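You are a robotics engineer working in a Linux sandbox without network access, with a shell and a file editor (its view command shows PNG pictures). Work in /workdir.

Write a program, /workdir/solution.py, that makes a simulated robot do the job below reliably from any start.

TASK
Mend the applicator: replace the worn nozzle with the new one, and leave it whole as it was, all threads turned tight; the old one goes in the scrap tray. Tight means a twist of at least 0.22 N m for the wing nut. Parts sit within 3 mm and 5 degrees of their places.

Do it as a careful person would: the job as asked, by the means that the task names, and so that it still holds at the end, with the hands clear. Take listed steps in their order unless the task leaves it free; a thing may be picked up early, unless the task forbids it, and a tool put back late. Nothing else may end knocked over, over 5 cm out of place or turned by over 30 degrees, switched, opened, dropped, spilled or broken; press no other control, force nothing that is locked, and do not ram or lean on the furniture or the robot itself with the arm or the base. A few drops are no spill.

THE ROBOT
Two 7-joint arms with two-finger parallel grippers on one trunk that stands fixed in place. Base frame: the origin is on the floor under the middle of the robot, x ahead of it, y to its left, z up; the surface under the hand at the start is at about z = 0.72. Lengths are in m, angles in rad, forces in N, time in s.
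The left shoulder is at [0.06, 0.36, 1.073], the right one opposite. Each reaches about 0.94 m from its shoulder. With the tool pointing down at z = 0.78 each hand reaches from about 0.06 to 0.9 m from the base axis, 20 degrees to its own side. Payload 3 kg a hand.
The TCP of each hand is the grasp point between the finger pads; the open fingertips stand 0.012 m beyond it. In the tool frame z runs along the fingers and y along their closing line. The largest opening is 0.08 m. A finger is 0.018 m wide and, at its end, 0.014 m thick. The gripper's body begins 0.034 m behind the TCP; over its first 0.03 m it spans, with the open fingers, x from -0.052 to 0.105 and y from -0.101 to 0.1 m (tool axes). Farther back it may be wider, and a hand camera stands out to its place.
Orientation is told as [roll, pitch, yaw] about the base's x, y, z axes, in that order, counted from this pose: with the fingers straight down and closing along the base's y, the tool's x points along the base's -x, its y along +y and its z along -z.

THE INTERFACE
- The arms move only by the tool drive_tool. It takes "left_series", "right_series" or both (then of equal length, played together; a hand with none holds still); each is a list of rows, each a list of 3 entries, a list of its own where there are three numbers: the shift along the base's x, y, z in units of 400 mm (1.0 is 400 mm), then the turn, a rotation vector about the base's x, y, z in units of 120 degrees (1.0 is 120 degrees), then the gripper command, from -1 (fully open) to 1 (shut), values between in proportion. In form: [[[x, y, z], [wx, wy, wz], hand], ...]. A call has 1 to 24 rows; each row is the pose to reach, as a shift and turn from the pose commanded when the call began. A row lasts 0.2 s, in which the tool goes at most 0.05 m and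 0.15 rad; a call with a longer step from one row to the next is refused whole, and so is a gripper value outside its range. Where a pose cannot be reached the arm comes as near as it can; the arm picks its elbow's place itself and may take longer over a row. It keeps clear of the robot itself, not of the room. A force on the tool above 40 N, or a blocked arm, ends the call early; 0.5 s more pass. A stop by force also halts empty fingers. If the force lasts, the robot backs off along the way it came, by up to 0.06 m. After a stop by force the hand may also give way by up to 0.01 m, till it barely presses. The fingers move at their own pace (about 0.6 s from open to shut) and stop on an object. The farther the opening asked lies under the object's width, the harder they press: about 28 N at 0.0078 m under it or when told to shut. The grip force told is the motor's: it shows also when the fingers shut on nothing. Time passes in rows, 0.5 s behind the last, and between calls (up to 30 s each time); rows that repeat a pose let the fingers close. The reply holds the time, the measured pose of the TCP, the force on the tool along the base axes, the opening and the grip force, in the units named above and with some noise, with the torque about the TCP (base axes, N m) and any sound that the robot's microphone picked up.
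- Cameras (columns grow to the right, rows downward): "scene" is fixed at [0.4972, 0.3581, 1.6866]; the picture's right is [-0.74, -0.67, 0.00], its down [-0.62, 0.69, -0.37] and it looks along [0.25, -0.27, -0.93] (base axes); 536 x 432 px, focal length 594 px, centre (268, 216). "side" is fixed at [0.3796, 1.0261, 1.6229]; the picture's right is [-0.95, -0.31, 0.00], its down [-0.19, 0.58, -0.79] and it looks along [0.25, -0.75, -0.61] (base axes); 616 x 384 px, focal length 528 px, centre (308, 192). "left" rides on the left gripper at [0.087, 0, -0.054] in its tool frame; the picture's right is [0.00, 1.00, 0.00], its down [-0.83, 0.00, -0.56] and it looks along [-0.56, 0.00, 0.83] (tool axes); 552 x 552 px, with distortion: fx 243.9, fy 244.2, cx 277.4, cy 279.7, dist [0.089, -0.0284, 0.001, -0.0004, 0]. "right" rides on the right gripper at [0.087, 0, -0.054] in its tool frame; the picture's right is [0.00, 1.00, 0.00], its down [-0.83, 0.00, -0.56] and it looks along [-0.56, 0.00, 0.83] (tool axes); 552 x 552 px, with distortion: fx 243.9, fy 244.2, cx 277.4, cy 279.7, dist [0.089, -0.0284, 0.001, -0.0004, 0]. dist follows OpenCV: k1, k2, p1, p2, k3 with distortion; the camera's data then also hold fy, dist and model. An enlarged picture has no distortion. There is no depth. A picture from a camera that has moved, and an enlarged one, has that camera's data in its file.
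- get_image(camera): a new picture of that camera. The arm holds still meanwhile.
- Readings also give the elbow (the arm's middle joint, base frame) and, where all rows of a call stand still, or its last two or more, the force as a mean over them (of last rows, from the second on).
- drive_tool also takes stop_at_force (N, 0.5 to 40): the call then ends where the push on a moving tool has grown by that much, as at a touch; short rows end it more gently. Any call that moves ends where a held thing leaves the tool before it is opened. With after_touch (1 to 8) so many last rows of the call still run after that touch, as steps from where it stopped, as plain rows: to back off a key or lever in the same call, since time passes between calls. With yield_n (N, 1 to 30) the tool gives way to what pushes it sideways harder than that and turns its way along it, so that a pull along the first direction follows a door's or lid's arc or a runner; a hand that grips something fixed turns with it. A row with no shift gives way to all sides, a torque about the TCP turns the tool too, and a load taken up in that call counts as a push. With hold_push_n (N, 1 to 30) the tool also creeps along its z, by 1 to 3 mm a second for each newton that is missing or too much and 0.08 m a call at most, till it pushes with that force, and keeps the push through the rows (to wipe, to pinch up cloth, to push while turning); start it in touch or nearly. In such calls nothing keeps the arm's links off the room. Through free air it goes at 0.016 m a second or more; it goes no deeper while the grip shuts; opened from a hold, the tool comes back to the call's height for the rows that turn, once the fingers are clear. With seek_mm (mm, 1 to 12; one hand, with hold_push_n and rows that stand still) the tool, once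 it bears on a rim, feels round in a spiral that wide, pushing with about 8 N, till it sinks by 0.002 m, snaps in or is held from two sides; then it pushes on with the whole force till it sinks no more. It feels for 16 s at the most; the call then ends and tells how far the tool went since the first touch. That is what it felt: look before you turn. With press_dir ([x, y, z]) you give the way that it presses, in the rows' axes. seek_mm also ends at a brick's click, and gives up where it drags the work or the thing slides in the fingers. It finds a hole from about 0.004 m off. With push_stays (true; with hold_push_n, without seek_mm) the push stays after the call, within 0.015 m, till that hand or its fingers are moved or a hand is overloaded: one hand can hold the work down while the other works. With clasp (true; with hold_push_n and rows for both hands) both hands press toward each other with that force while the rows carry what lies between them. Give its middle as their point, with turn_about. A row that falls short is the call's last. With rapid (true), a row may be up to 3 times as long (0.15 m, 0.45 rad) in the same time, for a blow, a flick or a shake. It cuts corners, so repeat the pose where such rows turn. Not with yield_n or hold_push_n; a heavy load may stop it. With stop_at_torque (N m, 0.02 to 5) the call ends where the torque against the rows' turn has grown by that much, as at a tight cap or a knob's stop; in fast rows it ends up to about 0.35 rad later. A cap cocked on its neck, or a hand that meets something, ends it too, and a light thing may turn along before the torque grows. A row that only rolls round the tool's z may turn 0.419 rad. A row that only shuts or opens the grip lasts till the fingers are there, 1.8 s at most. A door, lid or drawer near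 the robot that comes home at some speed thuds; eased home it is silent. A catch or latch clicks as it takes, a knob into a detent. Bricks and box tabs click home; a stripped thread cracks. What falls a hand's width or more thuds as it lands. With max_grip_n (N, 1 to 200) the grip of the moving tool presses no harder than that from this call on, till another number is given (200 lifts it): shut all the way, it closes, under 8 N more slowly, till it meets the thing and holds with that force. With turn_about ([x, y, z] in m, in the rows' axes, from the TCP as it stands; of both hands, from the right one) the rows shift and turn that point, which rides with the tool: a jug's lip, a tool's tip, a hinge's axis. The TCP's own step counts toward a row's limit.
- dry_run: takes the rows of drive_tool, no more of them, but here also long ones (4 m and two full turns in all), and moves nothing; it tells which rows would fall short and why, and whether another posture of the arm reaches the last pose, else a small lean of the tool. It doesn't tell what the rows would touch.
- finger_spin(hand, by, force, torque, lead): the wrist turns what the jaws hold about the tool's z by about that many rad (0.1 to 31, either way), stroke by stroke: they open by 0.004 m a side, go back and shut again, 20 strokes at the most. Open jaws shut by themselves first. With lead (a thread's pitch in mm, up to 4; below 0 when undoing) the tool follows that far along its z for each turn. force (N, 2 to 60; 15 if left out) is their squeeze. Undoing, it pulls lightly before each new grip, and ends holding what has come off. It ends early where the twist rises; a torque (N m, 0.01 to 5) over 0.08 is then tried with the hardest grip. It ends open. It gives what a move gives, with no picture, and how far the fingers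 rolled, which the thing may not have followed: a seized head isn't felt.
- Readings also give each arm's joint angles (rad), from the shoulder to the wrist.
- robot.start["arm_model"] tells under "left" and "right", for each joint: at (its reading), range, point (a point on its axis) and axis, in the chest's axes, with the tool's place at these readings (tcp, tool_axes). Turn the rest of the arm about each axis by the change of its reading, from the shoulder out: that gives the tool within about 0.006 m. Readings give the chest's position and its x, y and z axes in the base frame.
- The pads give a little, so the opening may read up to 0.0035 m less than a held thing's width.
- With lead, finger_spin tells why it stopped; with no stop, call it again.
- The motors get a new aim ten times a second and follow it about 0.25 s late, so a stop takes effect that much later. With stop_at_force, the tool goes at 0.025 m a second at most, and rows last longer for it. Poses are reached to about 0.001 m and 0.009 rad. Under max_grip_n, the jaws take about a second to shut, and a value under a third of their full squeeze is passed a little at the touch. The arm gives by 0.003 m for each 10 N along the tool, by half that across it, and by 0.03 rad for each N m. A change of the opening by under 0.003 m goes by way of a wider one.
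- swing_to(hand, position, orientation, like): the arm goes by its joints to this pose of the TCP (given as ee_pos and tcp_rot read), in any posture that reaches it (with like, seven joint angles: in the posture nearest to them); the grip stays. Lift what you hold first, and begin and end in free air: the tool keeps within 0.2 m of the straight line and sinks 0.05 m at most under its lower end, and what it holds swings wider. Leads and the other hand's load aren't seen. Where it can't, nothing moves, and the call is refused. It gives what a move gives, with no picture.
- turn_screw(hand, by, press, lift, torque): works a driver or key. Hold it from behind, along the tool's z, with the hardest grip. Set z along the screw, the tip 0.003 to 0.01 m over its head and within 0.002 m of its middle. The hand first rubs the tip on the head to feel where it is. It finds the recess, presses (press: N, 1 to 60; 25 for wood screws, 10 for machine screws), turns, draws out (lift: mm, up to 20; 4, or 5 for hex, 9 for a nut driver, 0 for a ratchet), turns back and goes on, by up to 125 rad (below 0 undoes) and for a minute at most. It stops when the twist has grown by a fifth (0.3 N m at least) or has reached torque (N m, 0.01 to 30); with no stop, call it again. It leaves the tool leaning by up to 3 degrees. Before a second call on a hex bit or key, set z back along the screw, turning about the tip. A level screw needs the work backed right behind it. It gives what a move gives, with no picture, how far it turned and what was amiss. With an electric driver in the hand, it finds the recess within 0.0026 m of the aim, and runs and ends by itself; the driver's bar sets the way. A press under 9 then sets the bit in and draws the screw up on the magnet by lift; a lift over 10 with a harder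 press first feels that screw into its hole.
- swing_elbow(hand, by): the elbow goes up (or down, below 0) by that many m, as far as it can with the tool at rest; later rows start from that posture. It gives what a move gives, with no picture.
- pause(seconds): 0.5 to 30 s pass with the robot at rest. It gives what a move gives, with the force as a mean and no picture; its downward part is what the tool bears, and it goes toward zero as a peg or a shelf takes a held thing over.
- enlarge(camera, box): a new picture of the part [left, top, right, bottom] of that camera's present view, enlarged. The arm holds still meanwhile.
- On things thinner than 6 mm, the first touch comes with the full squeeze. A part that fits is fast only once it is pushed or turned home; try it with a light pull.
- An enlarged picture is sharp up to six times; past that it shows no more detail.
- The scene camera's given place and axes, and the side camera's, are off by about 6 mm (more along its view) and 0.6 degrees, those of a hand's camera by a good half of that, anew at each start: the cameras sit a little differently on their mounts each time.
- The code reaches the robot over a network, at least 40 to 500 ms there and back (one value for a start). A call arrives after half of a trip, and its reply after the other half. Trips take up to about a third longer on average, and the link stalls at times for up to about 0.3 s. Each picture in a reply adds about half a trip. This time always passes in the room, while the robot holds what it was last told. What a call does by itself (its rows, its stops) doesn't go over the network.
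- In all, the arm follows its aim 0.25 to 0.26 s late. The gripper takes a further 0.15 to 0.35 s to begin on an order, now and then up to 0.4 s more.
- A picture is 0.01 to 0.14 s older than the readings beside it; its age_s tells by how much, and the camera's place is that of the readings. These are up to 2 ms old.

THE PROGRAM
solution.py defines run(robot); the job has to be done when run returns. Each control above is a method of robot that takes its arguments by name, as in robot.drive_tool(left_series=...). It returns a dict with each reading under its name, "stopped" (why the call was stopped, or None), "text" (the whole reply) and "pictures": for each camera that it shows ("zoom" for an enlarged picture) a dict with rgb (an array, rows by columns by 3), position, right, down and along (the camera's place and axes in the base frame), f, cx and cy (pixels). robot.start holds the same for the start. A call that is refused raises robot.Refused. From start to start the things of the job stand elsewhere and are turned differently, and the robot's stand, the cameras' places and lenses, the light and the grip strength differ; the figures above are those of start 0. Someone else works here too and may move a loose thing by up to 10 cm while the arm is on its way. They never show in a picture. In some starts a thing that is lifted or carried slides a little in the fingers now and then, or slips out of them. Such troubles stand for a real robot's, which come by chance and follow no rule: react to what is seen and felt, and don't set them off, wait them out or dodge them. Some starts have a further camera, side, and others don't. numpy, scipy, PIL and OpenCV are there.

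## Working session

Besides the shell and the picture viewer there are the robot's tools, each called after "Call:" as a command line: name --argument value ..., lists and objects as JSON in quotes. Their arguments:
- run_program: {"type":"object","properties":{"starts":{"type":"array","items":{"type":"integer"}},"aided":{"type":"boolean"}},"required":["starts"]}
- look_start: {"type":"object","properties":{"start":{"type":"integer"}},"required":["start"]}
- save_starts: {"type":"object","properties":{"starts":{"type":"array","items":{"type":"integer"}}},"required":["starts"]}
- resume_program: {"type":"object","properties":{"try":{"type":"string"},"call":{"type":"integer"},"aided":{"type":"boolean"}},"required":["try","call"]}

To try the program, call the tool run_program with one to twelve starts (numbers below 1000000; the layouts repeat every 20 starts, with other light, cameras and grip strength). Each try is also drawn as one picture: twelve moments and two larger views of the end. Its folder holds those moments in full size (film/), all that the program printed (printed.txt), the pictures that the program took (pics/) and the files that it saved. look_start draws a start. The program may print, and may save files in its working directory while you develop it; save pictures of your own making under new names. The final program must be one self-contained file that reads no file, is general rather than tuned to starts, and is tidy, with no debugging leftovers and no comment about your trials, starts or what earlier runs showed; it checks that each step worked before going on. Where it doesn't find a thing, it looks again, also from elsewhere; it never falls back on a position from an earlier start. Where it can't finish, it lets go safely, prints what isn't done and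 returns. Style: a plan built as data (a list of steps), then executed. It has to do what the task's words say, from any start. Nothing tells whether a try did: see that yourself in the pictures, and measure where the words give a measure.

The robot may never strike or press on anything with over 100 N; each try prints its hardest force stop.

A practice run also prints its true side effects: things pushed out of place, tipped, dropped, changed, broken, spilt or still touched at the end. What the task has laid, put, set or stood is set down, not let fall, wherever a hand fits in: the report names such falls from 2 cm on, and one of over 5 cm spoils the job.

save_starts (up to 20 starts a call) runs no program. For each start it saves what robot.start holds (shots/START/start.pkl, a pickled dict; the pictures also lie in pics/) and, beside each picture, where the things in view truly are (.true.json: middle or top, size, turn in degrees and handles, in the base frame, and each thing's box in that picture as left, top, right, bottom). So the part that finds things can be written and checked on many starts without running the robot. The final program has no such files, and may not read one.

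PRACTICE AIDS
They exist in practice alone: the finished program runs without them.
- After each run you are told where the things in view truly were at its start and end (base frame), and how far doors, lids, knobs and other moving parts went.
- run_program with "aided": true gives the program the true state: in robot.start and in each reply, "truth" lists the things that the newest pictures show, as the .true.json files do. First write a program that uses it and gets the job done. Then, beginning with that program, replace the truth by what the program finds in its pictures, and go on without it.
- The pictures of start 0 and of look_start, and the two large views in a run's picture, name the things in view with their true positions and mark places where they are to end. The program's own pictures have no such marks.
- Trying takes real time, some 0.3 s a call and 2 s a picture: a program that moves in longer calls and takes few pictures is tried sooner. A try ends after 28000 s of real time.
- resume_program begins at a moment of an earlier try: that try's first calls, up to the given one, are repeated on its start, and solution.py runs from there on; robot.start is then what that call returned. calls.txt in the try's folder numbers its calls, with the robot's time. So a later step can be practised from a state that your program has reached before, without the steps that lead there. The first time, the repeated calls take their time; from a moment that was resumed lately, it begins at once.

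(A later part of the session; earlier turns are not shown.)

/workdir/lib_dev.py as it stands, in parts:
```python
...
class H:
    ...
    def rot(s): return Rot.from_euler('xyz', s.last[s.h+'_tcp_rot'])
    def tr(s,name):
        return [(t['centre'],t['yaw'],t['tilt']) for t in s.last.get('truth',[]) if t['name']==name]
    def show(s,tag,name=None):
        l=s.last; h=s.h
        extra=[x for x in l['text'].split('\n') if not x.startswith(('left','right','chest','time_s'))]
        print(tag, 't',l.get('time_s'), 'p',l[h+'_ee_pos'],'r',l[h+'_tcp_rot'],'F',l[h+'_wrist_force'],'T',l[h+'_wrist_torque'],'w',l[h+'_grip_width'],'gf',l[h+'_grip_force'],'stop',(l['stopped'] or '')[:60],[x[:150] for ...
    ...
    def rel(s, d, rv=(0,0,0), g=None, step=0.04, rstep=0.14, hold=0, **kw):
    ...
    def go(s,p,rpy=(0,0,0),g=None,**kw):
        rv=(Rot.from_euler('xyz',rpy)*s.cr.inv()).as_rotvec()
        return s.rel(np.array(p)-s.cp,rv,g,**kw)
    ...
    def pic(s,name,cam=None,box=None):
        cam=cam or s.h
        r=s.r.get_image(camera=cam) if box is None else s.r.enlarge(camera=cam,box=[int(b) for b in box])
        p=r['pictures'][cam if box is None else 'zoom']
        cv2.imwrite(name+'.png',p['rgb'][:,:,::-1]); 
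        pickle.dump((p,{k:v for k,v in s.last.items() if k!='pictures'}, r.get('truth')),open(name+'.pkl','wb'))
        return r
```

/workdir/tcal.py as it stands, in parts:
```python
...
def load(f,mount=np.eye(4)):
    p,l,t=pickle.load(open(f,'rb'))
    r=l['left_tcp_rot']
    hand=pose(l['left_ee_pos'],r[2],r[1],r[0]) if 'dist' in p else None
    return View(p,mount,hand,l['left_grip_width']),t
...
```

View /workdir/view/m1.png

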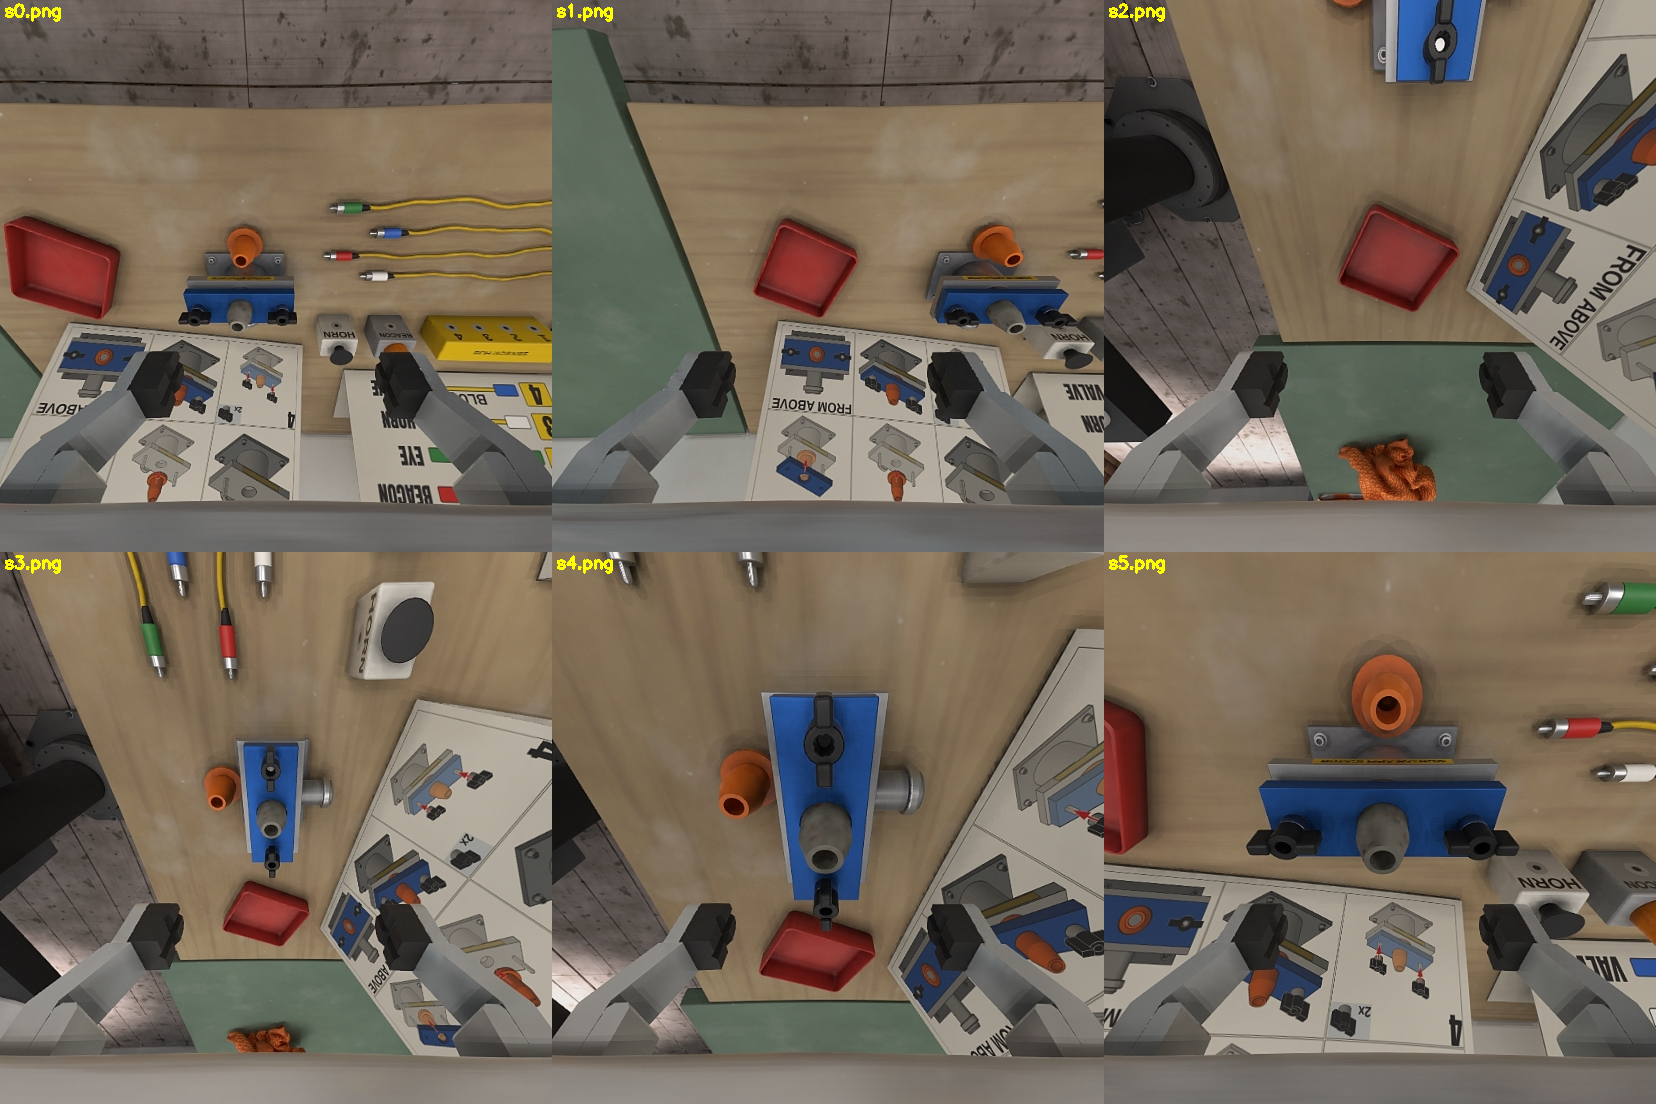

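View /workdir/view/m2.png

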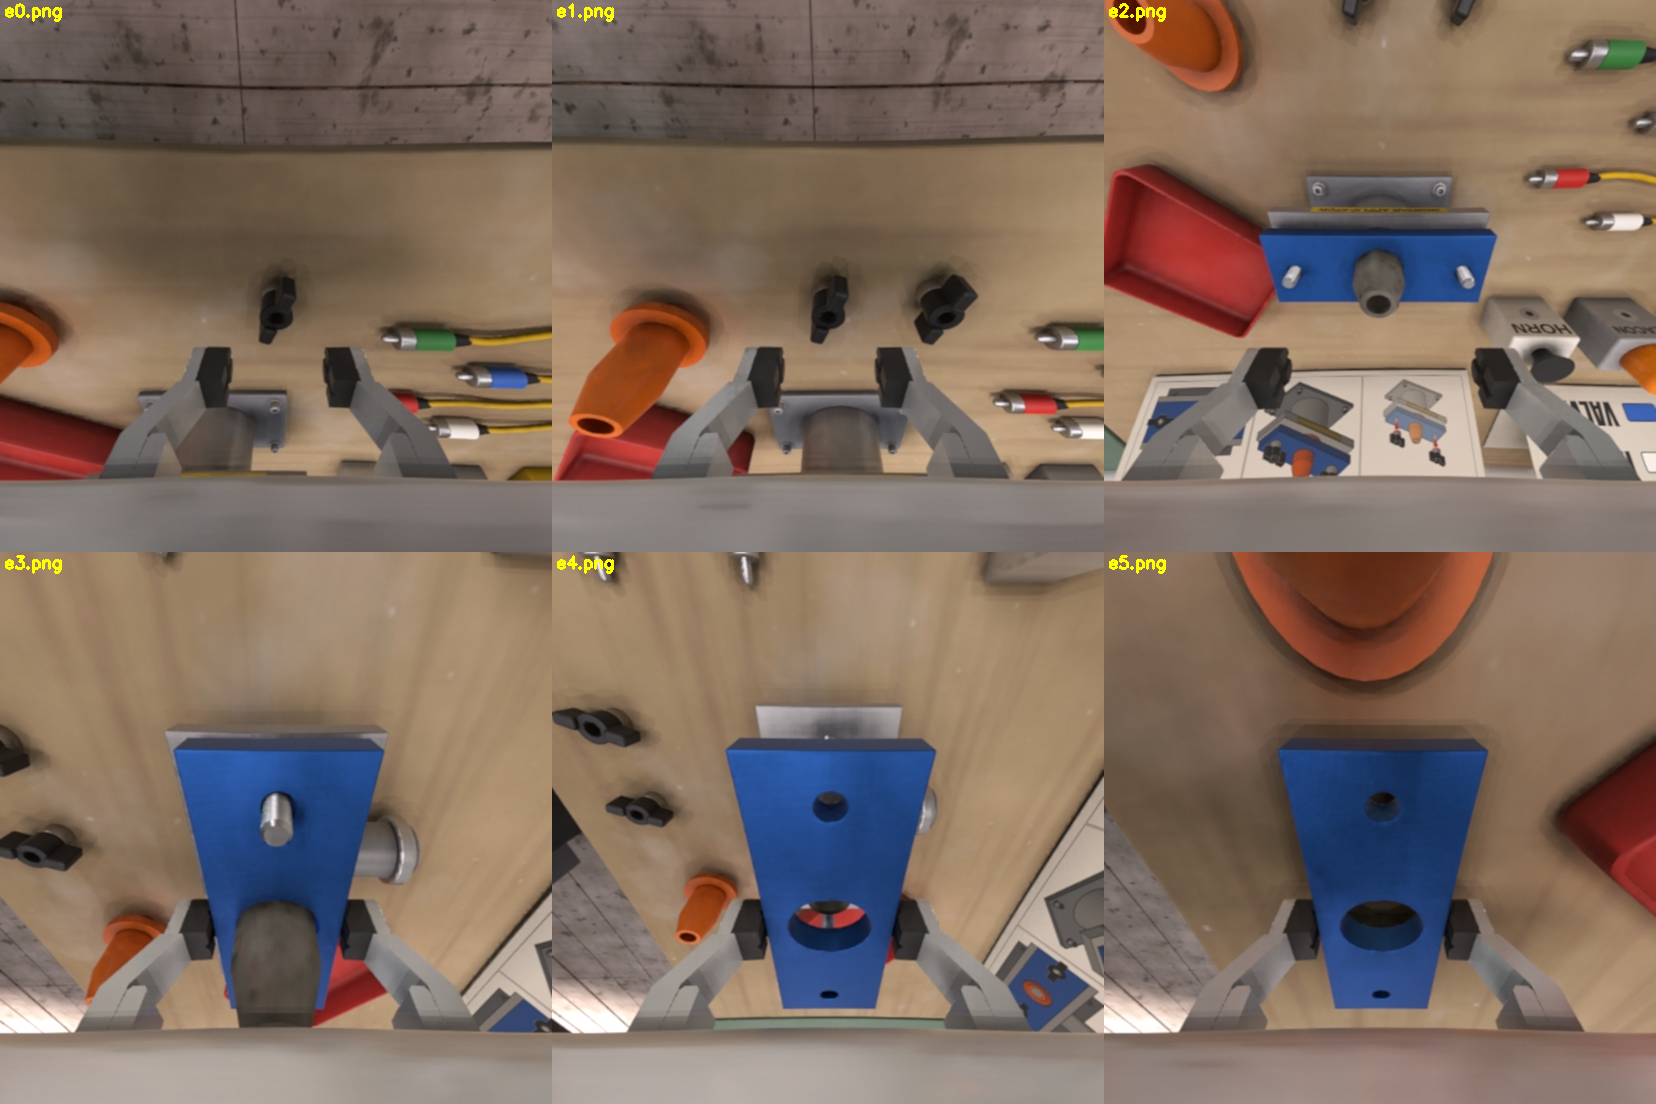

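View /workdir/view/m3.png

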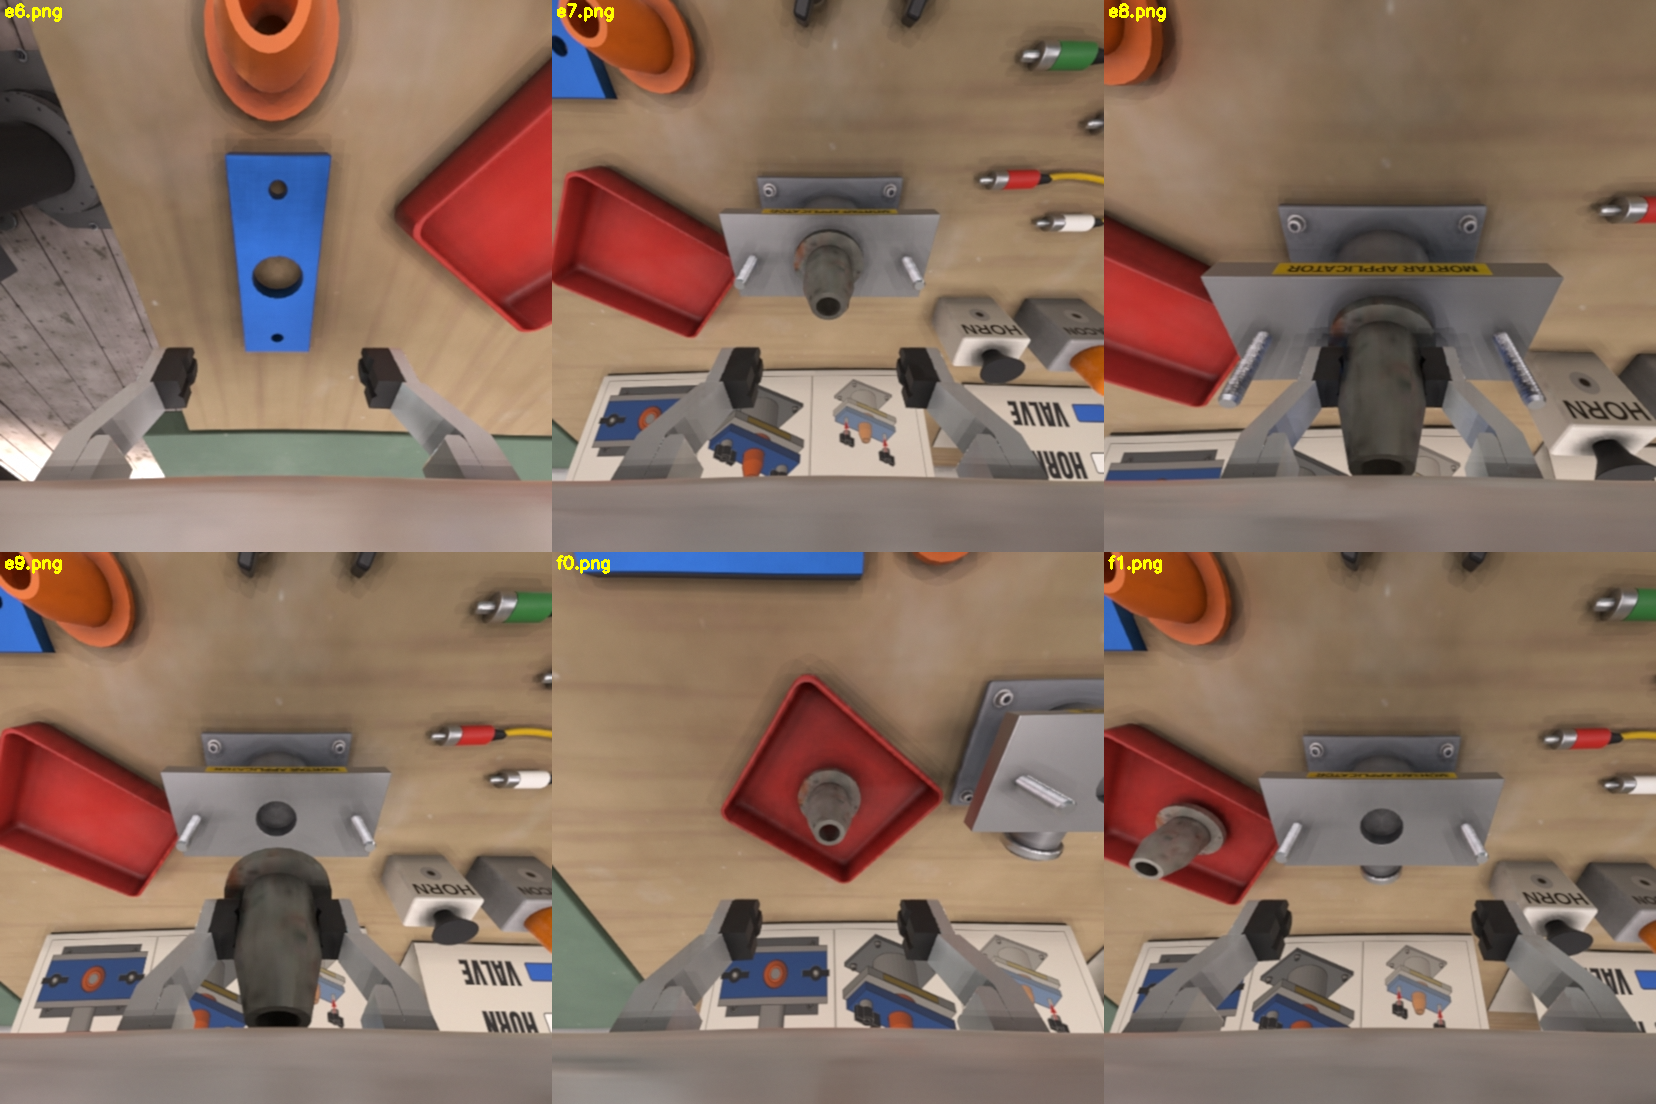

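```bash
cd /workdir && cat > exp8.py <<'EOF'
Z=np.array([0,0,1.0]); P=np.pi
def run(robot):
    h=H(robot); r=H(robot,'right')
    T={t['name']:np.array(t.get('centre',t.get('top'))) for t in robot.start['truth']}
    ax,ay,_=T['clamp plate']
    r.go((0.35,-0.5,1.05))
    h.go((ax,ay+0.056,0.87),(0,0,P/2),g=0.15,hold=1)
    h.go((ax,ay+0.056,0.819),(0,0,P/2),hold=1)
    h.rel((0,0,0),g=1); h.show('shut','wing nut')
    for i in range(28):
        h.rel((0,0,0),(0,0,-0.06),hold=3)
        l=h.last
        print(i,round(h.rot().as_euler('xyz')[2],3),l['left_wrist_torque'],l['left_wrist_force'],l['left_grip_width'],l['left_grip_force'],h.tr('wing nut'),[x[:100] for x in l['text'].split('\n') if not x.startswith(('left','right','chest','time_s'))])
        if i==8:
            for k in range(3):
                l=robot.pause(seconds=2); print('  pause',l['left_wrist_torque'],l['left_wrist_force'])
EOF
cat lib_dev.py exp8.py > solution.py
python - <<'EOF'
import json,glob
for s in (0,15):
    T={}
    for f in glob.glob(f'/workdir/shots/{s}/**/*.true.json',recursive=True):
        d=json.load(open(f))
        for t in (d if isinstance(d,list) else d.get('things',d)): T[t['name']+str(t.get('centre',t.get('top')))]=t
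    for k,t in T.items(): print(s,{a:b for a,b in t.items() if a not in('box',)})
EOF
```

```text
0 {'name': 'new nozzle', 'centre': [0.615, 0.142, 0.75], 'size': [0.05, 0.05, 0.061], 'yaw': -66.0, 'tilt': 0, 'foot_top_z': [0.72, 0.781]}
0 {'name': 'clamp plate', 'centre': [0.735, 0.25, 0.794], 'size': [0.144, 0.052, 0.012], 'yaw': -90.0, 'tilt': 0, 'foot_top_z': [0.788, 0.8]}
0 {'name': 'wing nut', 'centre': [0.735, 0.306, 0.813], 'size': [0.038, 0.018, 0.026], 'yaw': -90.0, 'tilt': 0, 'foot_top_z': [0.8, 0.826]}
0 {'name': 'wing nut', 'centre': [0.735, 0.194, 0.813], 'size': [0.038, 0.018, 0.026], 'yaw': -90.0, 'tilt': 0, 'foot_top_z': [0.8, 0.826]}
0 {'name': 'worn nozzle', 'centre': [0.735, 0.25, 0.803], 'size': [0.05, 0.05, 0.061], 'yaw': -90.0, 'tilt': 0, 'foot_top_z': [0.773, 0.834]}
0 {'name': 'scrap', 'top': [0.768, 0.086, 0.724], 'size': [0.114, 0.124], 'yaw': 143.0}
0 {'name': 'green plug', 'centre': [0.621, 0.395, 0.727], 'size': [0.014, 0.014, 0.054], 'yaw': 1.0, 'tilt': 90, 'foot_top_z': [0.719, 0.735]}
0 {'name': 'blue plug', 'centre': [0.657, 0.455, 0.727], 'size': [0.014, 0.014, 0.054], 'yaw': 1.0, 'tilt': 90, 'foot_top_z': [0.719, 0.735]}
0 {'name': 'red plug', 'centre': [0.693, 0.395, 0.727], 'size': [0.014, 0.014, 0.054], 'yaw': 1.0, 'tilt': 90, 'foot_top_z': [0.719, 0.735]}
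0 {'name': 'white plug', 'centre': [0.729, 0.455, 0.727], 'size': [0.014, 0.014, 0.054], 'yaw': 1.0, 'tilt': 90, 'foot_top_z': [0.719, 0.735]}
15 {'name': 'new nozzle', 'centre': [0.668, 0.155, 0.75], 'size': [0.05, 0.05, 0.061], 'yaw': 8.0, 'tilt': 0, 'foot_top_z': [0.72, 0.781]}
15 {'name': 'clamp plate', 'centre': [0.735, 0.15, 0.794], 'size': [0.144, 0.052, 0.012], 'yaw': -90.0, 'tilt': 0, 'foot_top_z': [0.788, 0.8]}
15 {'name': 'wing nut', 'centre': [0.735, 0.206, 0.813], 'size': [0.038, 0.018, 0.026], 'yaw': -90.0, 'tilt': 0, 'foot_top_z': [0.8, 0.826]}
15 {'name': 'wing nut', 'centre': [0.735, 0.094, 0.813], 'size': [0.038, 0.018, 0.026], 'yaw': -90.0, 'tilt': 0, 'foot_top_z': [0.8, 0.826]}
15 {'name': 'worn nozzle', 'centre': [0.735, 0.15, 0.803], 'size': [0.05, 0.05, 0.061], 'yaw': -90.0, 'tilt': 0, 'foot_top_z': [0.773, 0.834]}
15 {'name': 'scrap', 'top': [0.677, -0.003, 0.724], 'size': [0.114, 0.124], 'yaw': 116.0}
15 {'name': 'scrap tray', 'centre': [0.677, -0.003, 0.735], 'size': [0.12, 0.13, 0.03], 'yaw': 116.0, 'tilt': 0, 'foot_top_z': [0.72, 0.75]}
15 {'name': 'green plug', 'centre': [0.621, 0.295, 0.727], 'size': [0.014, 0.014, 0.054], 'yaw': 1.0, 'tilt': 90, 'foot_top_z': [0.719, 0.735]}
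15 {'name': 'blue plug', 'centre': [0.657, 0.355, 0.727], 'size': [0.014, 0.014, 0.054], 'yaw': 1.0, 'tilt': 90, 'foot_top_z': [0.719, 0.735]}
15 {'name': 'applicator leaflet', 'centre': [0.932, 0.032, 0.853], 'size': [0.42, 0.193, 0.265], 'yaw': -80.0, 'tilt': 0, 'foot_top_z': [0.72, 0.985]}
15 {'name': 'red plug', 'centre': [0.693, 0.295, 0.727], 'size': [0.014, 0.014, 0.054], 'yaw': 1.0, 'tilt': 90, 'foot_top_z': [0.719, 0.735]}
15 {'name': 'white plug', 'centre': [0.729, 0.355, 0.727], 'size': [0.014, 0.014, 0.054], 'yaw': 1.0, 'tilt': 90, 'foot_top_z': [0.719, 0.735]}
```

Call:
run_program --starts '[0]' --aided true

```text
start 0: the program ran to its end; ended at 60 s after 35 calls; force stops 1, the hardest at 41 N; side effects: nz nut1 is still touched; picture: runs/009_start0/film.png
truly, at the start (base frame, m): new nozzle middle [0.615, 0.142, 0.75], turned -66.0 degrees; clamp plate middle [0.735, 0.25, 0.794], turned -90.0 degrees; wing nut middle [0.735, 0.306, 0.813], turned -90.0 degrees; wing nut middle [0.735, 0.194, 0.813], turned -90.0 degrees; worn nozzle middle [0.735, 0.25, 0.803], turned -90.0 degrees; scrap top [0.768, 0.086, 0.724], turned 143.0 degrees; green plug middle [0.621, 0.395, 0.727], turned 1.0 degrees; blue plug middle [0.657, 0.455, 0.727], turned 1.0 degrees; red plug middle [0.693, 0.395, 0.727], turned 1.0 degrees; white plug middle [0.729, 0.455, 0.727], turned 1.0 degrees
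truly, at the end (base frame, m): new nozzle middle [0.615, 0.142, 0.75], turned -66.0 degrees; clamp plate middle [0.735, 0.25, 0.794], turned -90.0 degrees; wing nut middle [0.735, 0.306, 0.813], turned -90.0 degrees; wing nut middle [0.735, 0.194, 0.813], turned -90.0 degrees; worn nozzle middle [0.735, 0.25, 0.803], turned -90.0 degrees; scrap top [0.768, 0.086, 0.724], turned 143.0 degrees; red plug middle [0.693, 0.395, 0.727], turned 1.0 degrees; green plug middle [0.621, 0.395, 0.727], turned 1.0 degrees; white plug middle [0.729, 0.455, 0.727], turned 1.0 degrees; blue plug middle [0.657, 0.455, 0.727], turned 1.0 degrees; scrap tray middle [0.768, 0.086, 0.735], turned 143.0 degrees; applicator leaflet middle [1.039, 0.161, 0.853], turned -89.0 degrees
03, 1.75] [2.2, -1.4, 2.0] 0.0226 28.2 [([0.735, 0.306, 0.813], -90.0, 0), ([0.735, 0.194, 0.813], -90.0, 0)] []
12 0.848 [0.05, -0.07, 1.93] [0.1, -2.0, 2.6] 0.0243 28.0 [([0.735, 0.306, 0.813], -90.0, 0), ([0.735, 0.194, 0.813], -90.0, 0)] []
13 0.8 [0.1, 0.02, 2.31] [0.4, -2.3, -0.5] 0.0262 28.6 [([0.735, 0.306, 0.813], -90.0, 0), ([0.735, 0.194, 0.813], -90.0, 0)] []
14 0.756 [0.01, -0.06, 2.87] [-3.1, -2.2, 0.8] 0.0284 28.0 [([0.735, 0.306, 0.813], -90.0, 0), ([0.735, 0.194, 0.813], -90.0, 0)] []
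15 0.716 [0.08, -0.01, 3.35] [-1.8, -3.2, 1.0] 0.0302 28.2 [([0.735, 0.306, 0.813], -90.0, 0), ([0.735, 0.194, 0.813], -90.0, 0)] []
16 0.573 [-0.09, -0.02, 0.95] [-7.2, -3.2, 2.1] 0.0342 28.2 [([0.735, 0.306, 0.813], -90.0, 0), ([0.735, 0.194, 0.813], -90.0, 0)] []
17 0.518 [-0.02, 0.02, 0.97] [-9.6, -2.8, 1.6] 0.035 28.0 [([0.735, 0.306, 0.813], -90.0, 0), ([0.735, 0.194, 0.813], -90.0, 0)] []
18 0.456 [-0.05, -0.03, 0.93] [-13.5, -3.6, 3.0] 0.0356 27.8 [([0.735, 0.306, 0.813], -90.0, 0), ([0.735, 0.194, 0.813], -90.0, 0)] []
19 0.396 [0.18, 0.03, 1.02] [-18.3, -4.2, 5.4] 0.0357 27.8 [([0.735, 0.306, 0.813], -90.0, 0), ([0.735, 0.194, 0.813], -90.0, 0)] []
20 0.334 [0.1, -0.02, 0.94] [-23.7, -4.0, 6.2] 0.0362 27.9 [([0.735, 0.306, 0.813], -90.0, 0), ([0.735, 0.194, 0.813], -90.0, 0)] []
21 0.271 [0.01, -0.06, 0.93] [-27.5, -4.0, 7.1] 0.0363 28.1 [([0.735, 0.306, 0.813], -90.0, 0), ([0.735, 0.194, 0.813], -90.0, 0)] []
22 0.217 [0.04, -0.11, 0.98] [-30.8, -4.1, 7.6] 0.0365 28.3 [([0.735, 0.306, 0.813], -90.0, 0), ([0.735, 0.194, 0.813], -90.0, 0)] []
23 0.143 [-0.07, -0.05, 0.69] [-33.5, -5.3, 7.5] 0.0318 27.7 [([0.735, 0.306, 0.813], -90.0, 0), ([0.735, 0.194, 0.813], -90.0, 0)] []
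24 0.094 [0.03, -0.11, 0.27] [-7.6, -4.1, 4.2] 0.0255 27.8 [([0.735, 0.306, 0.813], -90.0, 0), ([0.735, 0.194, 0.813], -90.0, 0)] ['stops so far: 1, the hardest at 41 N', 'stopped in row 3 (left hand): the force on the tool passed its limit at 41 N (the readings are from ']
25 0.038 [0.0, -0.01, 0.4] [-10.4, -3.3, 4.5] 0.0255 28.4 [([0.735, 0.306, 0.813], -90.0, 0), ([0.735, 0.194, 0.813], -90.0, 0)] ['stops so far: 1, the hardest at 41 N']
26 -0.024 [0.04, -0.21, 0.32] [-13.6, 7.3, 4.3] 0.0134 27.9 [([0.735, 0.306, 0.813], -90.0, 0), ([0.735, 0.194, 0.813], -90.0, 0)] ['stops so far: 1, the hardest at 41 N']
27 -0.072 [-0.08, -0.16, 0.47] [-19.0, 9.7, 7.5] 0.0131 28.3 [([0.735, 0.306, 0.813], -90.0, 0), ([0.735, 0.194, 0.813], -90.0, 0)] ['stops so far: 1, the hardest at 41 N']
```

```bash
cd /workdir && cut -c1-150 runs/009_start0/printed.txt | head -22; cat runs/009_start0/calls.txt | tail -5
```

```text
shut t 9.3 p [0.7352, 0.3072, 0.8198] r [0.003, -0.003, 1.573] F [-2.9, 0.2, 1.1] T [0.01, 0.01, 0.03] w 0.0173 gf 27.9 stop   [([0.735, 0.306, 0.813]
0 1.513 [0.0, -0.05, 0.15] [-0.5, 0.2, 0.4] 0.0172 28.2 [([0.735, 0.306, 0.813], -90.0, 0), ([0.735, 0.194, 0.813], -90.0, 0)] []
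1 1.452 [-0.03, 0.01, 0.1] [-1.1, -0.7, 2.4] 0.0171 28.2 [([0.735, 0.306, 0.813], -90.0, 0), ([0.735, 0.194, 0.813], -90.0, 0)] []
2 1.395 [0.0, 0.0, 0.08] [0.2, -0.5, 2.8] 0.0174 28.0 [([0.735, 0.306, 0.813], -90.0, 0), ([0.735, 0.194, 0.813], -90.0, 0)] []
3 1.332 [0.03, 0.05, 0.04] [-0.2, -0.1, 2.3] 0.0169 27.9 [([0.735, 0.306, 0.813], -90.0, 0), ([0.735, 0.194, 0.813], -90.0, 0)] []
4 1.269 [-0.02, 0.0, 0.0] [0.1, -0.5, 2.4] 0.0168 28.2 [([0.735, 0.306, 0.813], -90.0, 0), ([0.735, 0.194, 0.813], -90.0, 0)] []
5 1.209 [0.01, -0.01, -0.06] [-0.2, 0.5, 3.1] 0.0164 28.0 [([0.735, 0.306, 0.813], -90.0, 0), ([0.735, 0.194, 0.813], -90.0, 0)] []
6 1.164 [-0.02, 0.04, 0.4] [0.5, -0.8, 0.1] 0.0164 28.0 [([0.735, 0.306, 0.813], -90.0, 0), ([0.735, 0.194, 0.813], -90.0, 0)] []
7 1.112 [0.04, -0.07, 0.72] [-0.1, -1.5, 0.5] 0.0166 27.8 [([0.735, 0.306, 0.813], -90.0, 0), ([0.735, 0.194, 0.813], -90.0, 0)] []
8 1.068 [0.02, 0.01, 1.12] [-0.1, -0.2, -0.1] 0.0176 27.4 [([0.735, 0.306, 0.813], -90.0, 0), ([0.735, 0.194, 0.813], -90.0, 0)] []
  pause [0.01, -0.04, 1.09] [-1.1, -0.1, 0.6]
  pause [0.06, 0.0, 1.09] [-1.4, 1.2, 0.3]
  pause [0.05, 0.01, 1.06] [-1.6, -0.2, 0.1]
9 1.007 [-0.02, 0.0, 1.28] [-3.6, -2.3, 2.9] 0.0192 27.8 [([0.735, 0.306, 0.813], -90.0, 0), ([0.735, 0.194, 0.813], -90.0, 0)] []
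10 0.958 [-0.01, 0.01, 1.49] [-0.9, -3.3, 2.7] 0.0207 27.6 [([0.735, 0.306, 0.813], -90.0, 0), ([0.735, 0.194, 0.813], -90.0, 0)] []
11 0.901 [-0.03, -0.03, 1.75] [2.2, -1.4, 2.0] 0.0226 28.2 [([0.735, 0.306, 0.813], -90.0, 0), ([0.735, 0.194, 0.813], -90.0, 0)] []
12 0.848 [0.05, -0.07, 1.93] [0.1, -2.0, 2.6] 0.0243 28.0 [([0.735, 0.306, 0.813], -90.0, 0), ([0.735, 0.194, 0.813], -90.0, 0)] []
13 0.8 [0.1, 0.02, 2.31] [0.4, -2.3, -0.5] 0.0262 28.6 [([0.735, 0.306, 0.813], -90.0, 0), ([0.735, 0.194, 0.813], -90.0, 0)] []
14 0.756 [0.01, -0.06, 2.87] [-3.1, -2.2, 0.8] 0.0284 28.0 [([0.735, 0.306, 0.813], -90.0, 0), ([0.735, 0.194, 0.813], -90.0, 0)] []
15 0.716 [0.08, -0.01, 3.35] [-1.8, -3.2, 1.0] 0.0302 28.2 [([0.735, 0.306, 0.813], -90.0, 0), ([0.735, 0.194, 0.813], -90.0, 0)] []
16 0.573 [-0.09, -0.02, 0.95] [-7.2, -3.2, 2.1] 0.0342 28.2 [([0.735, 0.306, 0.813], -90.0, 0), ([0.735, 0.194, 0.813], -90.0, 0)] []
17 0.518 [-0.02, 0.02, 0.97] [-9.6, -2.8, 1.6] 0.035 28.0 [([0.735, 0.306, 0.813], -90.0, 0), ([0.735, 0.194, 0.813], -90.0, 0)] []
31 53.8 s drive_tool
32 55.0 s drive_tool
33 56.5 s drive_tool
34 58.0 s drive_tool
35 59.5 s drive_tool
```

```bash
cd /workdir && cat > exp8.py <<'EOF'
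Z=np.array([0,0,1.0]); P=np.pi
def run(robot):
    h=H(robot); r=H(robot,'right')
    T={t['name']:np.array(t.get('centre',t.get('top'))) for t in robot.start['truth']}
    ax,ay,_=T['clamp plate']
    r.go((0.35,-0.5,1.05))
    h.go((ax,ay+0.056,0.87),(0,0,-P/2),g=0.15,hold=1)
    h.go((ax,ay+0.056,0.819),(0,0,-P/2),hold=1)
    h.rel((0,0,0),g=1); h.pic('a')
    def rep(i):
        l=h.last
        print(i,round(h.rot().as_euler('xyz')[2],3),'Tz',l['left_wrist_torque'][2],l['left_wrist_force'],l['left_grip_width'],[t[1] for t in h.tr('wing nut')],[x[:100] for x in l['text'].split('\n') if not x.startswith(('left','right','chest','time_s'))])
    for i in range(12):
        h.rel((0,0,0),(0,0,0.06),hold=2); rep(i)
    h.rel((0,0,0),(0,0,1.0),hold=2); rep('free')
    h.rel((0,0,0),(0,0,-1.0),hold=2); rep('back')
    for i in range(30):
        h.rel((0,0,0),(0,0,-0.05),hold=2); rep(i)
        if h.last['left_wrist_torque'][2]>1.6: break
    h.rel((0,0,0),(0,0,0.6),hold=2); rep('undo')
    for i in range(14):
        h.rel((0,0,0),(0,0,0.06),hold=2); rep(i)
EOF
cat lib_dev.py exp8.py > solution.py
```

```text
(no output)
```

Call:
run_program --starts '[0]' --aided true

```text
start 0: the program ran to its end; ended at 89 s after 63 calls; force stops 0; side effects: nz nut1 is still touched; picture: runs/010_start0/film.png
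truly, at the start (base frame, m): new nozzle middle [0.615, 0.142, 0.75], turned -66.0 degrees; clamp plate middle [0.735, 0.25, 0.794], turned -90.0 degrees; wing nut middle [0.735, 0.306, 0.813], turned -90.0 degrees; wing nut middle [0.735, 0.194, 0.813], turned -90.0 degrees; worn nozzle middle [0.735, 0.25, 0.803], turned -90.0 degrees; scrap top [0.768, 0.086, 0.724], turned 143.0 degrees; green plug middle [0.621, 0.395, 0.727], turned 1.0 degrees; blue plug middle [0.657, 0.455, 0.727], turned 1.0 degrees; red plug middle [0.693, 0.395, 0.727], turned 1.0 degrees; white plug middle [0.729, 0.455, 0.727], turned 1.0 degrees
truly, at the end (base frame, m): new nozzle middle [0.615, 0.142, 0.75], turned -66.0 degrees; clamp plate middle [0.735, 0.25, 0.794], turned -90.0 degrees; wing nut middle [0.735, 0.306, 0.813], turned -28.0 degrees; wing nut middle [0.735, 0.194, 0.813], turned -90.0 degrees; worn nozzle middle [0.735, 0.25, 0.804], turned -90.0 degrees; scrap top [0.768, 0.086, 0.724], turned 143.0 degrees; red plug middle [0.693, 0.395, 0.727], turned 1.0 degrees; green plug middle [0.621, 0.395, 0.727], turned 1.0 degrees; white plug middle [0.729, 0.455, 0.727], turned 1.0 degrees; blue plug middle [0.657, 0.455, 0.727], turned 1.0 degrees; scrap tray middle [0.768, 0.086, 0.735], turned 143.0 degrees; applicator leaflet middle [1.039, 0.161, 0.853], turned -89.0 degrees
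 [-79.0, -90.0] []
3 -1.039 Tz 0.21 [-1.5, -1.3, 0.0] 0.0164 [-82.0, -90.0] []
4 -1.091 Tz 0.29 [-2.5, -2.3, 1.6] 0.0163 [-84.0, -90.0] []
5 -1.141 Tz 0.3 [-2.3, -2.2, 0.9] 0.0163 [-87.0, -90.0] []
6 -1.188 Tz 0.35 [0.0, -0.9, 1.1] 0.0163 [-90.0, -90.0] []
7 -1.241 Tz 0.31 [-3.7, -1.5, -0.6] 0.0166 [-90.0, -90.0] []
8 -1.289 Tz 0.32 [-2.1, -1.9, 1.4] 0.0168 [-90.0, -90.0] []
9 -1.341 Tz 0.28 [-2.3, -2.4, 0.9] 0.0171 [-90.0, -90.0] []
10 -1.391 Tz 0.24 [0.0, -0.6, 0.6] 0.0172 [-90.0, -90.0] []
11 -1.441 Tz 0.23 [-2.7, -2.5, 0.2] 0.0174 [-90.0, -90.0] []
12 -1.492 Tz 0.2 [-0.7, -0.5, 1.1] 0.0175 [-90.0, -90.0] []
13 -1.546 Tz 0.19 [-2.3, -0.6, 0.1] 0.0174 [-90.0, -90.0] []
14 -1.595 Tz 0.15 [2.5, -1.7, 0.1] 0.0174 [-90.0, -90.0] []
15 -1.644 Tz 0.1 [0.3, -0.5, 0.3] 0.0176 [-90.0, -90.0] []
16 -1.695 Tz 0.06 [0.1, -0.1, -0.1] 0.0175 [-90.0, -90.0] []
17 -1.745 Tz 0.08 [-0.6, 0.0, 2.9] 0.0168 [-90.0, -90.0] []
18 -1.799 Tz 0.05 [1.5, 1.0, 1.0] 0.017 [-90.0, -90.0] []
19 -1.847 Tz 0.05 [-1.1, -0.8, 0.2] 0.0167 [-90.0, -90.0] []
20 -1.9 Tz -0.04 [-1.6, -1.0, -0.3] 0.0166 [-90.0, -90.0] []
21 -1.944 Tz 0.0 [-2.0, -0.9, 0.1] 0.0165 [-90.0, -90.0] []
22 -1.988 Tz 0.38 [-1.4, -1.1, -0.7] 0.0165 [-90.0, -90.0] []
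23 -2.028 Tz 0.72 [-1.2, -0.4, 0.6] 0.0169 [-90.0, -90.0] []
24 -2.065 Tz 1.08 [0.8, -0.2, -0.9] 0.0176 [-90.0, -90.0] []
25 -2.109 Tz 1.21 [0.2, -1.0, 0.0] 0.0187 [-90.0, -90.0] []
26 -2.155 Tz 1.32 [-0.1, -0.6, -0.4] 0.0198 [-90.0, -90.0] []
27 -2.206 Tz 1.48 [-1.0, 0.1, -0.3] 0.0216 [-90.0, -90.0] []
28 -2.245 Tz 1.69 [-1.1, 0.7, 2.1] 0.0229 [-90.0, -90.0] []
undo -1.703 Tz -0.15 [-2.8, -0.7, 1.6] 0.0165 [-77.0, -90.0] []
0 -1.646 Tz -0.16 [-2.6, -0.7, 0.7] 0.0165 [-73.0, -90.0] []
1 -1.585 Tz -0.12 [-3.2, -0.4, 1.1] 0.0165 [-70.0, -90.0] []
2 -1.519 Tz -0.11 [-0.3, -0.9, 0.3] 0.0165 [-66.0, -90.0] []
3 -1.457 Tz -0.03 [-0.3, -0.2, 0.1] 0.0165 [-63.0, -90.0] []
4 -1.402 Tz 0.0 [-0.2, 0.0, 0.3] 0.0165 [-59.0, -90.0] []
5 -1.339 Tz -0.03 [-0.1, -0.7, 0.6] 0.0165 [-56.0, -90.0] []
6 -1.278 Tz -0.02 [0.2, 1.1, 0.0] 0.0165 [-52.0, -90.0] []
7 -1.213 Tz -0.01 [2.1, 1.0, -0.2] 0.0165 [-48.0, -90.0] []
8 -1.157 Tz -0.01 [0.6, 0.2, -0.4] 0.0165 [-45.0, -90.0] []
9 -1.098 Tz 0.02 [-0.4, 0.3, 2.5] 0.0165 [-42.0, -90.0] []
10 -1.037 Tz -0.03 [-0.3, 0.4, 0.7] 0.0165 [-38.0, -90.0] []
11 -0.983 Tz -0.03 [-0.3, -0.2, -0.2] 0.0165 [-35.0, -90.0] []
12 -0.918 Tz -0.06 [-1.7, -0.1, 1.1] 0.0165 [-31.0, -90.0] []
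13 -0.86 Tz -0.02 [-0.9, -0.5, -0.2] 0.0165 [-28.0, -90.0] []
```

```bash
cd /workdir && cut -c1-130 runs/010_start0/printed.txt
```

```text
0 -1.517 Tz -0.12 [-0.5, 0.8, 0.3] 0.0172 [-90.0, -90.0] []
1 -1.45 Tz -0.13 [-4.1, 0.6, 2.3] 0.0171 [-90.0, -90.0] []
2 -1.391 Tz -0.06 [-3.0, 0.5, 3.7] 0.0172 [-90.0, -90.0] []
3 -1.33 Tz -0.06 [-3.1, 1.1, 2.4] 0.0168 [-90.0, -90.0] []
4 -1.273 Tz -0.01 [0.4, -0.6, 2.1] 0.0168 [-90.0, -90.0] []
5 -1.21 Tz 0.0 [-2.6, 1.9, 1.4] 0.0164 [-90.0, -90.0] []
6 -1.159 Tz -0.32 [-0.8, 0.7, -0.1] 0.0164 [-89.0, -90.0] []
7 -1.099 Tz -0.25 [0.9, 1.1, 0.4] 0.0164 [-86.0, -90.0] []
8 -1.037 Tz -0.33 [-0.5, -0.4, -0.1] 0.0164 [-83.0, -90.0] []
9 -0.979 Tz -0.26 [-0.1, 0.1, 2.8] 0.0164 [-79.0, -90.0] []
10 -0.916 Tz -0.18 [-0.3, 0.4, 2.8] 0.0164 [-76.0, -90.0] []
11 -0.854 Tz -0.16 [-1.0, 0.2, 2.5] 0.0164 [-72.0, -90.0] []
free 0.155 Tz -0.03 [-2.6, -1.4, 3.6] 0.0164 [-14.0, -90.0] []
back -0.85 Tz 0.04 [-3.5, -2.1, 0.1] 0.0164 [-72.0, -90.0] []
0 -0.894 Tz 0.17 [-2.5, -1.8, 0.0] 0.0164 [-74.0, -90.0] []
1 -0.948 Tz 0.19 [-3.0, -1.5, 1.5] 0.0164 [-77.0, -90.0] []
2 -0.995 Tz 0.22 [-6.4, 0.5, 1.1] 0.0164 [-79.0, -90.0] []
3 -1.039 Tz 0.21 [-1.5, -1.3, 0.0] 0.0164 [-82.0, -90.0] []
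4 -1.091 Tz 0.29 [-2.5, -2.3, 1.6] 0.0163 [-84.0, -90.0] []
5 -1.141 Tz 0.3 [-2.3, -2.2, 0.9] 0.0163 [-87.0, -90.0] []
6 -1.188 Tz 0.35 [0.0, -0.9, 1.1] 0.0163 [-90.0, -90.0] []
7 -1.241 Tz 0.31 [-3.7, -1.5, -0.6] 0.0166 [-90.0, -90.0] []
8 -1.289 Tz 0.32 [-2.1, -1.9, 1.4] 0.0168 [-90.0, -90.0] []
9 -1.341 Tz 0.28 [-2.3, -2.4, 0.9] 0.0171 [-90.0, -90.0] []
10 -1.391 Tz 0.24 [0.0, -0.6, 0.6] 0.0172 [-90.0, -90.0] []
11 -1.441 Tz 0.23 [-2.7, -2.5, 0.2] 0.0174 [-90.0, -90.0] []
12 -1.492 Tz 0.2 [-0.7, -0.5, 1.1] 0.0175 [-90.0, -90.0] []
13 -1.546 Tz 0.19 [-2.3, -0.6, 0.1] 0.0174 [-90.0, -90.0] []
14 -1.595 Tz 0.15 [2.5, -1.7, 0.1] 0.0174 [-90.0, -90.0] []
15 -1.644 Tz 0.1 [0.3, -0.5, 0.3] 0.0176 [-90.0, -90.0] []
16 -1.695 Tz 0.06 [0.1, -0.1, -0.1] 0.0175 [-90.0, -90.0] []
17 -1.745 Tz 0.08 [-0.6, 0.0, 2.9] 0.0168 [-90.0, -90.0] []
18 -1.799 Tz 0.05 [1.5, 1.0, 1.0] 0.017 [-90.0, -90.0] []
19 -1.847 Tz 0.05 [-1.1, -0.8, 0.2] 0.0167 [-90.0, -90.0] []
20 -1.9 Tz -0.04 [-1.6, -1.0, -0.3] 0.0166 [-90.0, -90.0] []
21 -1.944 Tz 0.0 [-2.0, -0.9, 0.1] 0.0165 [-90.0, -90.0] []
22 -1.988 Tz 0.38 [-1.4, -1.1, -0.7] 0.0165 [-90.0, -90.0] []
23 -2.028 Tz 0.72 [-1.2, -0.4, 0.6] 0.0169 [-90.0, -90.0] []
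24 -2.065 Tz 1.08 [0.8, -0.2, -0.9] 0.0176 [-90.0, -90.0] []
25 -2.109 Tz 1.21 [0.2, -1.0, 0.0] 0.0187 [-90.0, -90.0] []
26 -2.155 Tz 1.32 [-0.1, -0.6, -0.4] 0.0198 [-90.0, -90.0] []
27 -2.206 Tz 1.48 [-1.0, 0.1, -0.3] 0.0216 [-90.0, -90.0] []
28 -2.245 Tz 1.69 [-1.1, 0.7, 2.1] 0.0229 [-90.0, -90.0] []
undo -1.703 Tz -0.15 [-2.8, -0.7, 1.6] 0.0165 [-77.0, -90.0] []
0 -1.646 Tz -0.16 [-2.6, -0.7, 0.7] 0.0165 [-73.0, -90.0] []
1 -1.585 Tz -0.12 [-3.2, -0.4, 1.1] 0.0165 [-70.0, -90.0] []
2 -1.519 Tz -0.11 [-0.3, -0.9, 0.3] 0.0165 [-66.0, -90.0] []
3 -1.457 Tz -0.03 [-0.3, -0.2, 0.1] 0.0165 [-63.0, -90.0] []
4 -1.402 Tz 0.0 [-0.2, 0.0, 0.3] 0.0165 [-59.0, -90.0] []
5 -1.339 Tz -0.03 [-0.1, -0.7, 0.6] 0.0165 [-56.0, -90.0] []
6 -1.278 Tz -0.02 [0.2, 1.1, 0.0] 0.0165 [-52.0, -90.0] []
7 -1.213 Tz -0.01 [2.1, 1.0, -0.2] 0.0165 [-48.0, -90.0] []
8 -1.157 Tz -0.01 [0.6, 0.2, -0.4] 0.0165 [-45.0, -90.0] []
9 -1.098 Tz 0.02 [-0.4, 0.3, 2.5] 0.0165 [-42.0, -90.0] []
10 -1.037 Tz -0.03 [-0.3, 0.4, 0.7] 0.0165 [-38.0, -90.0] []
11 -0.983 Tz -0.03 [-0.3, -0.2, -0.2] 0.0165 [-35.0, -90.0] []
12 -0.918 Tz -0.06 [-1.7, -0.1, 1.1] 0.0165 [-31.0, -90.0] []
13 -0.86 Tz -0.02 [-0.9, -0.5, -0.2] 0.0165 [-28.0, -90.0] []
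```

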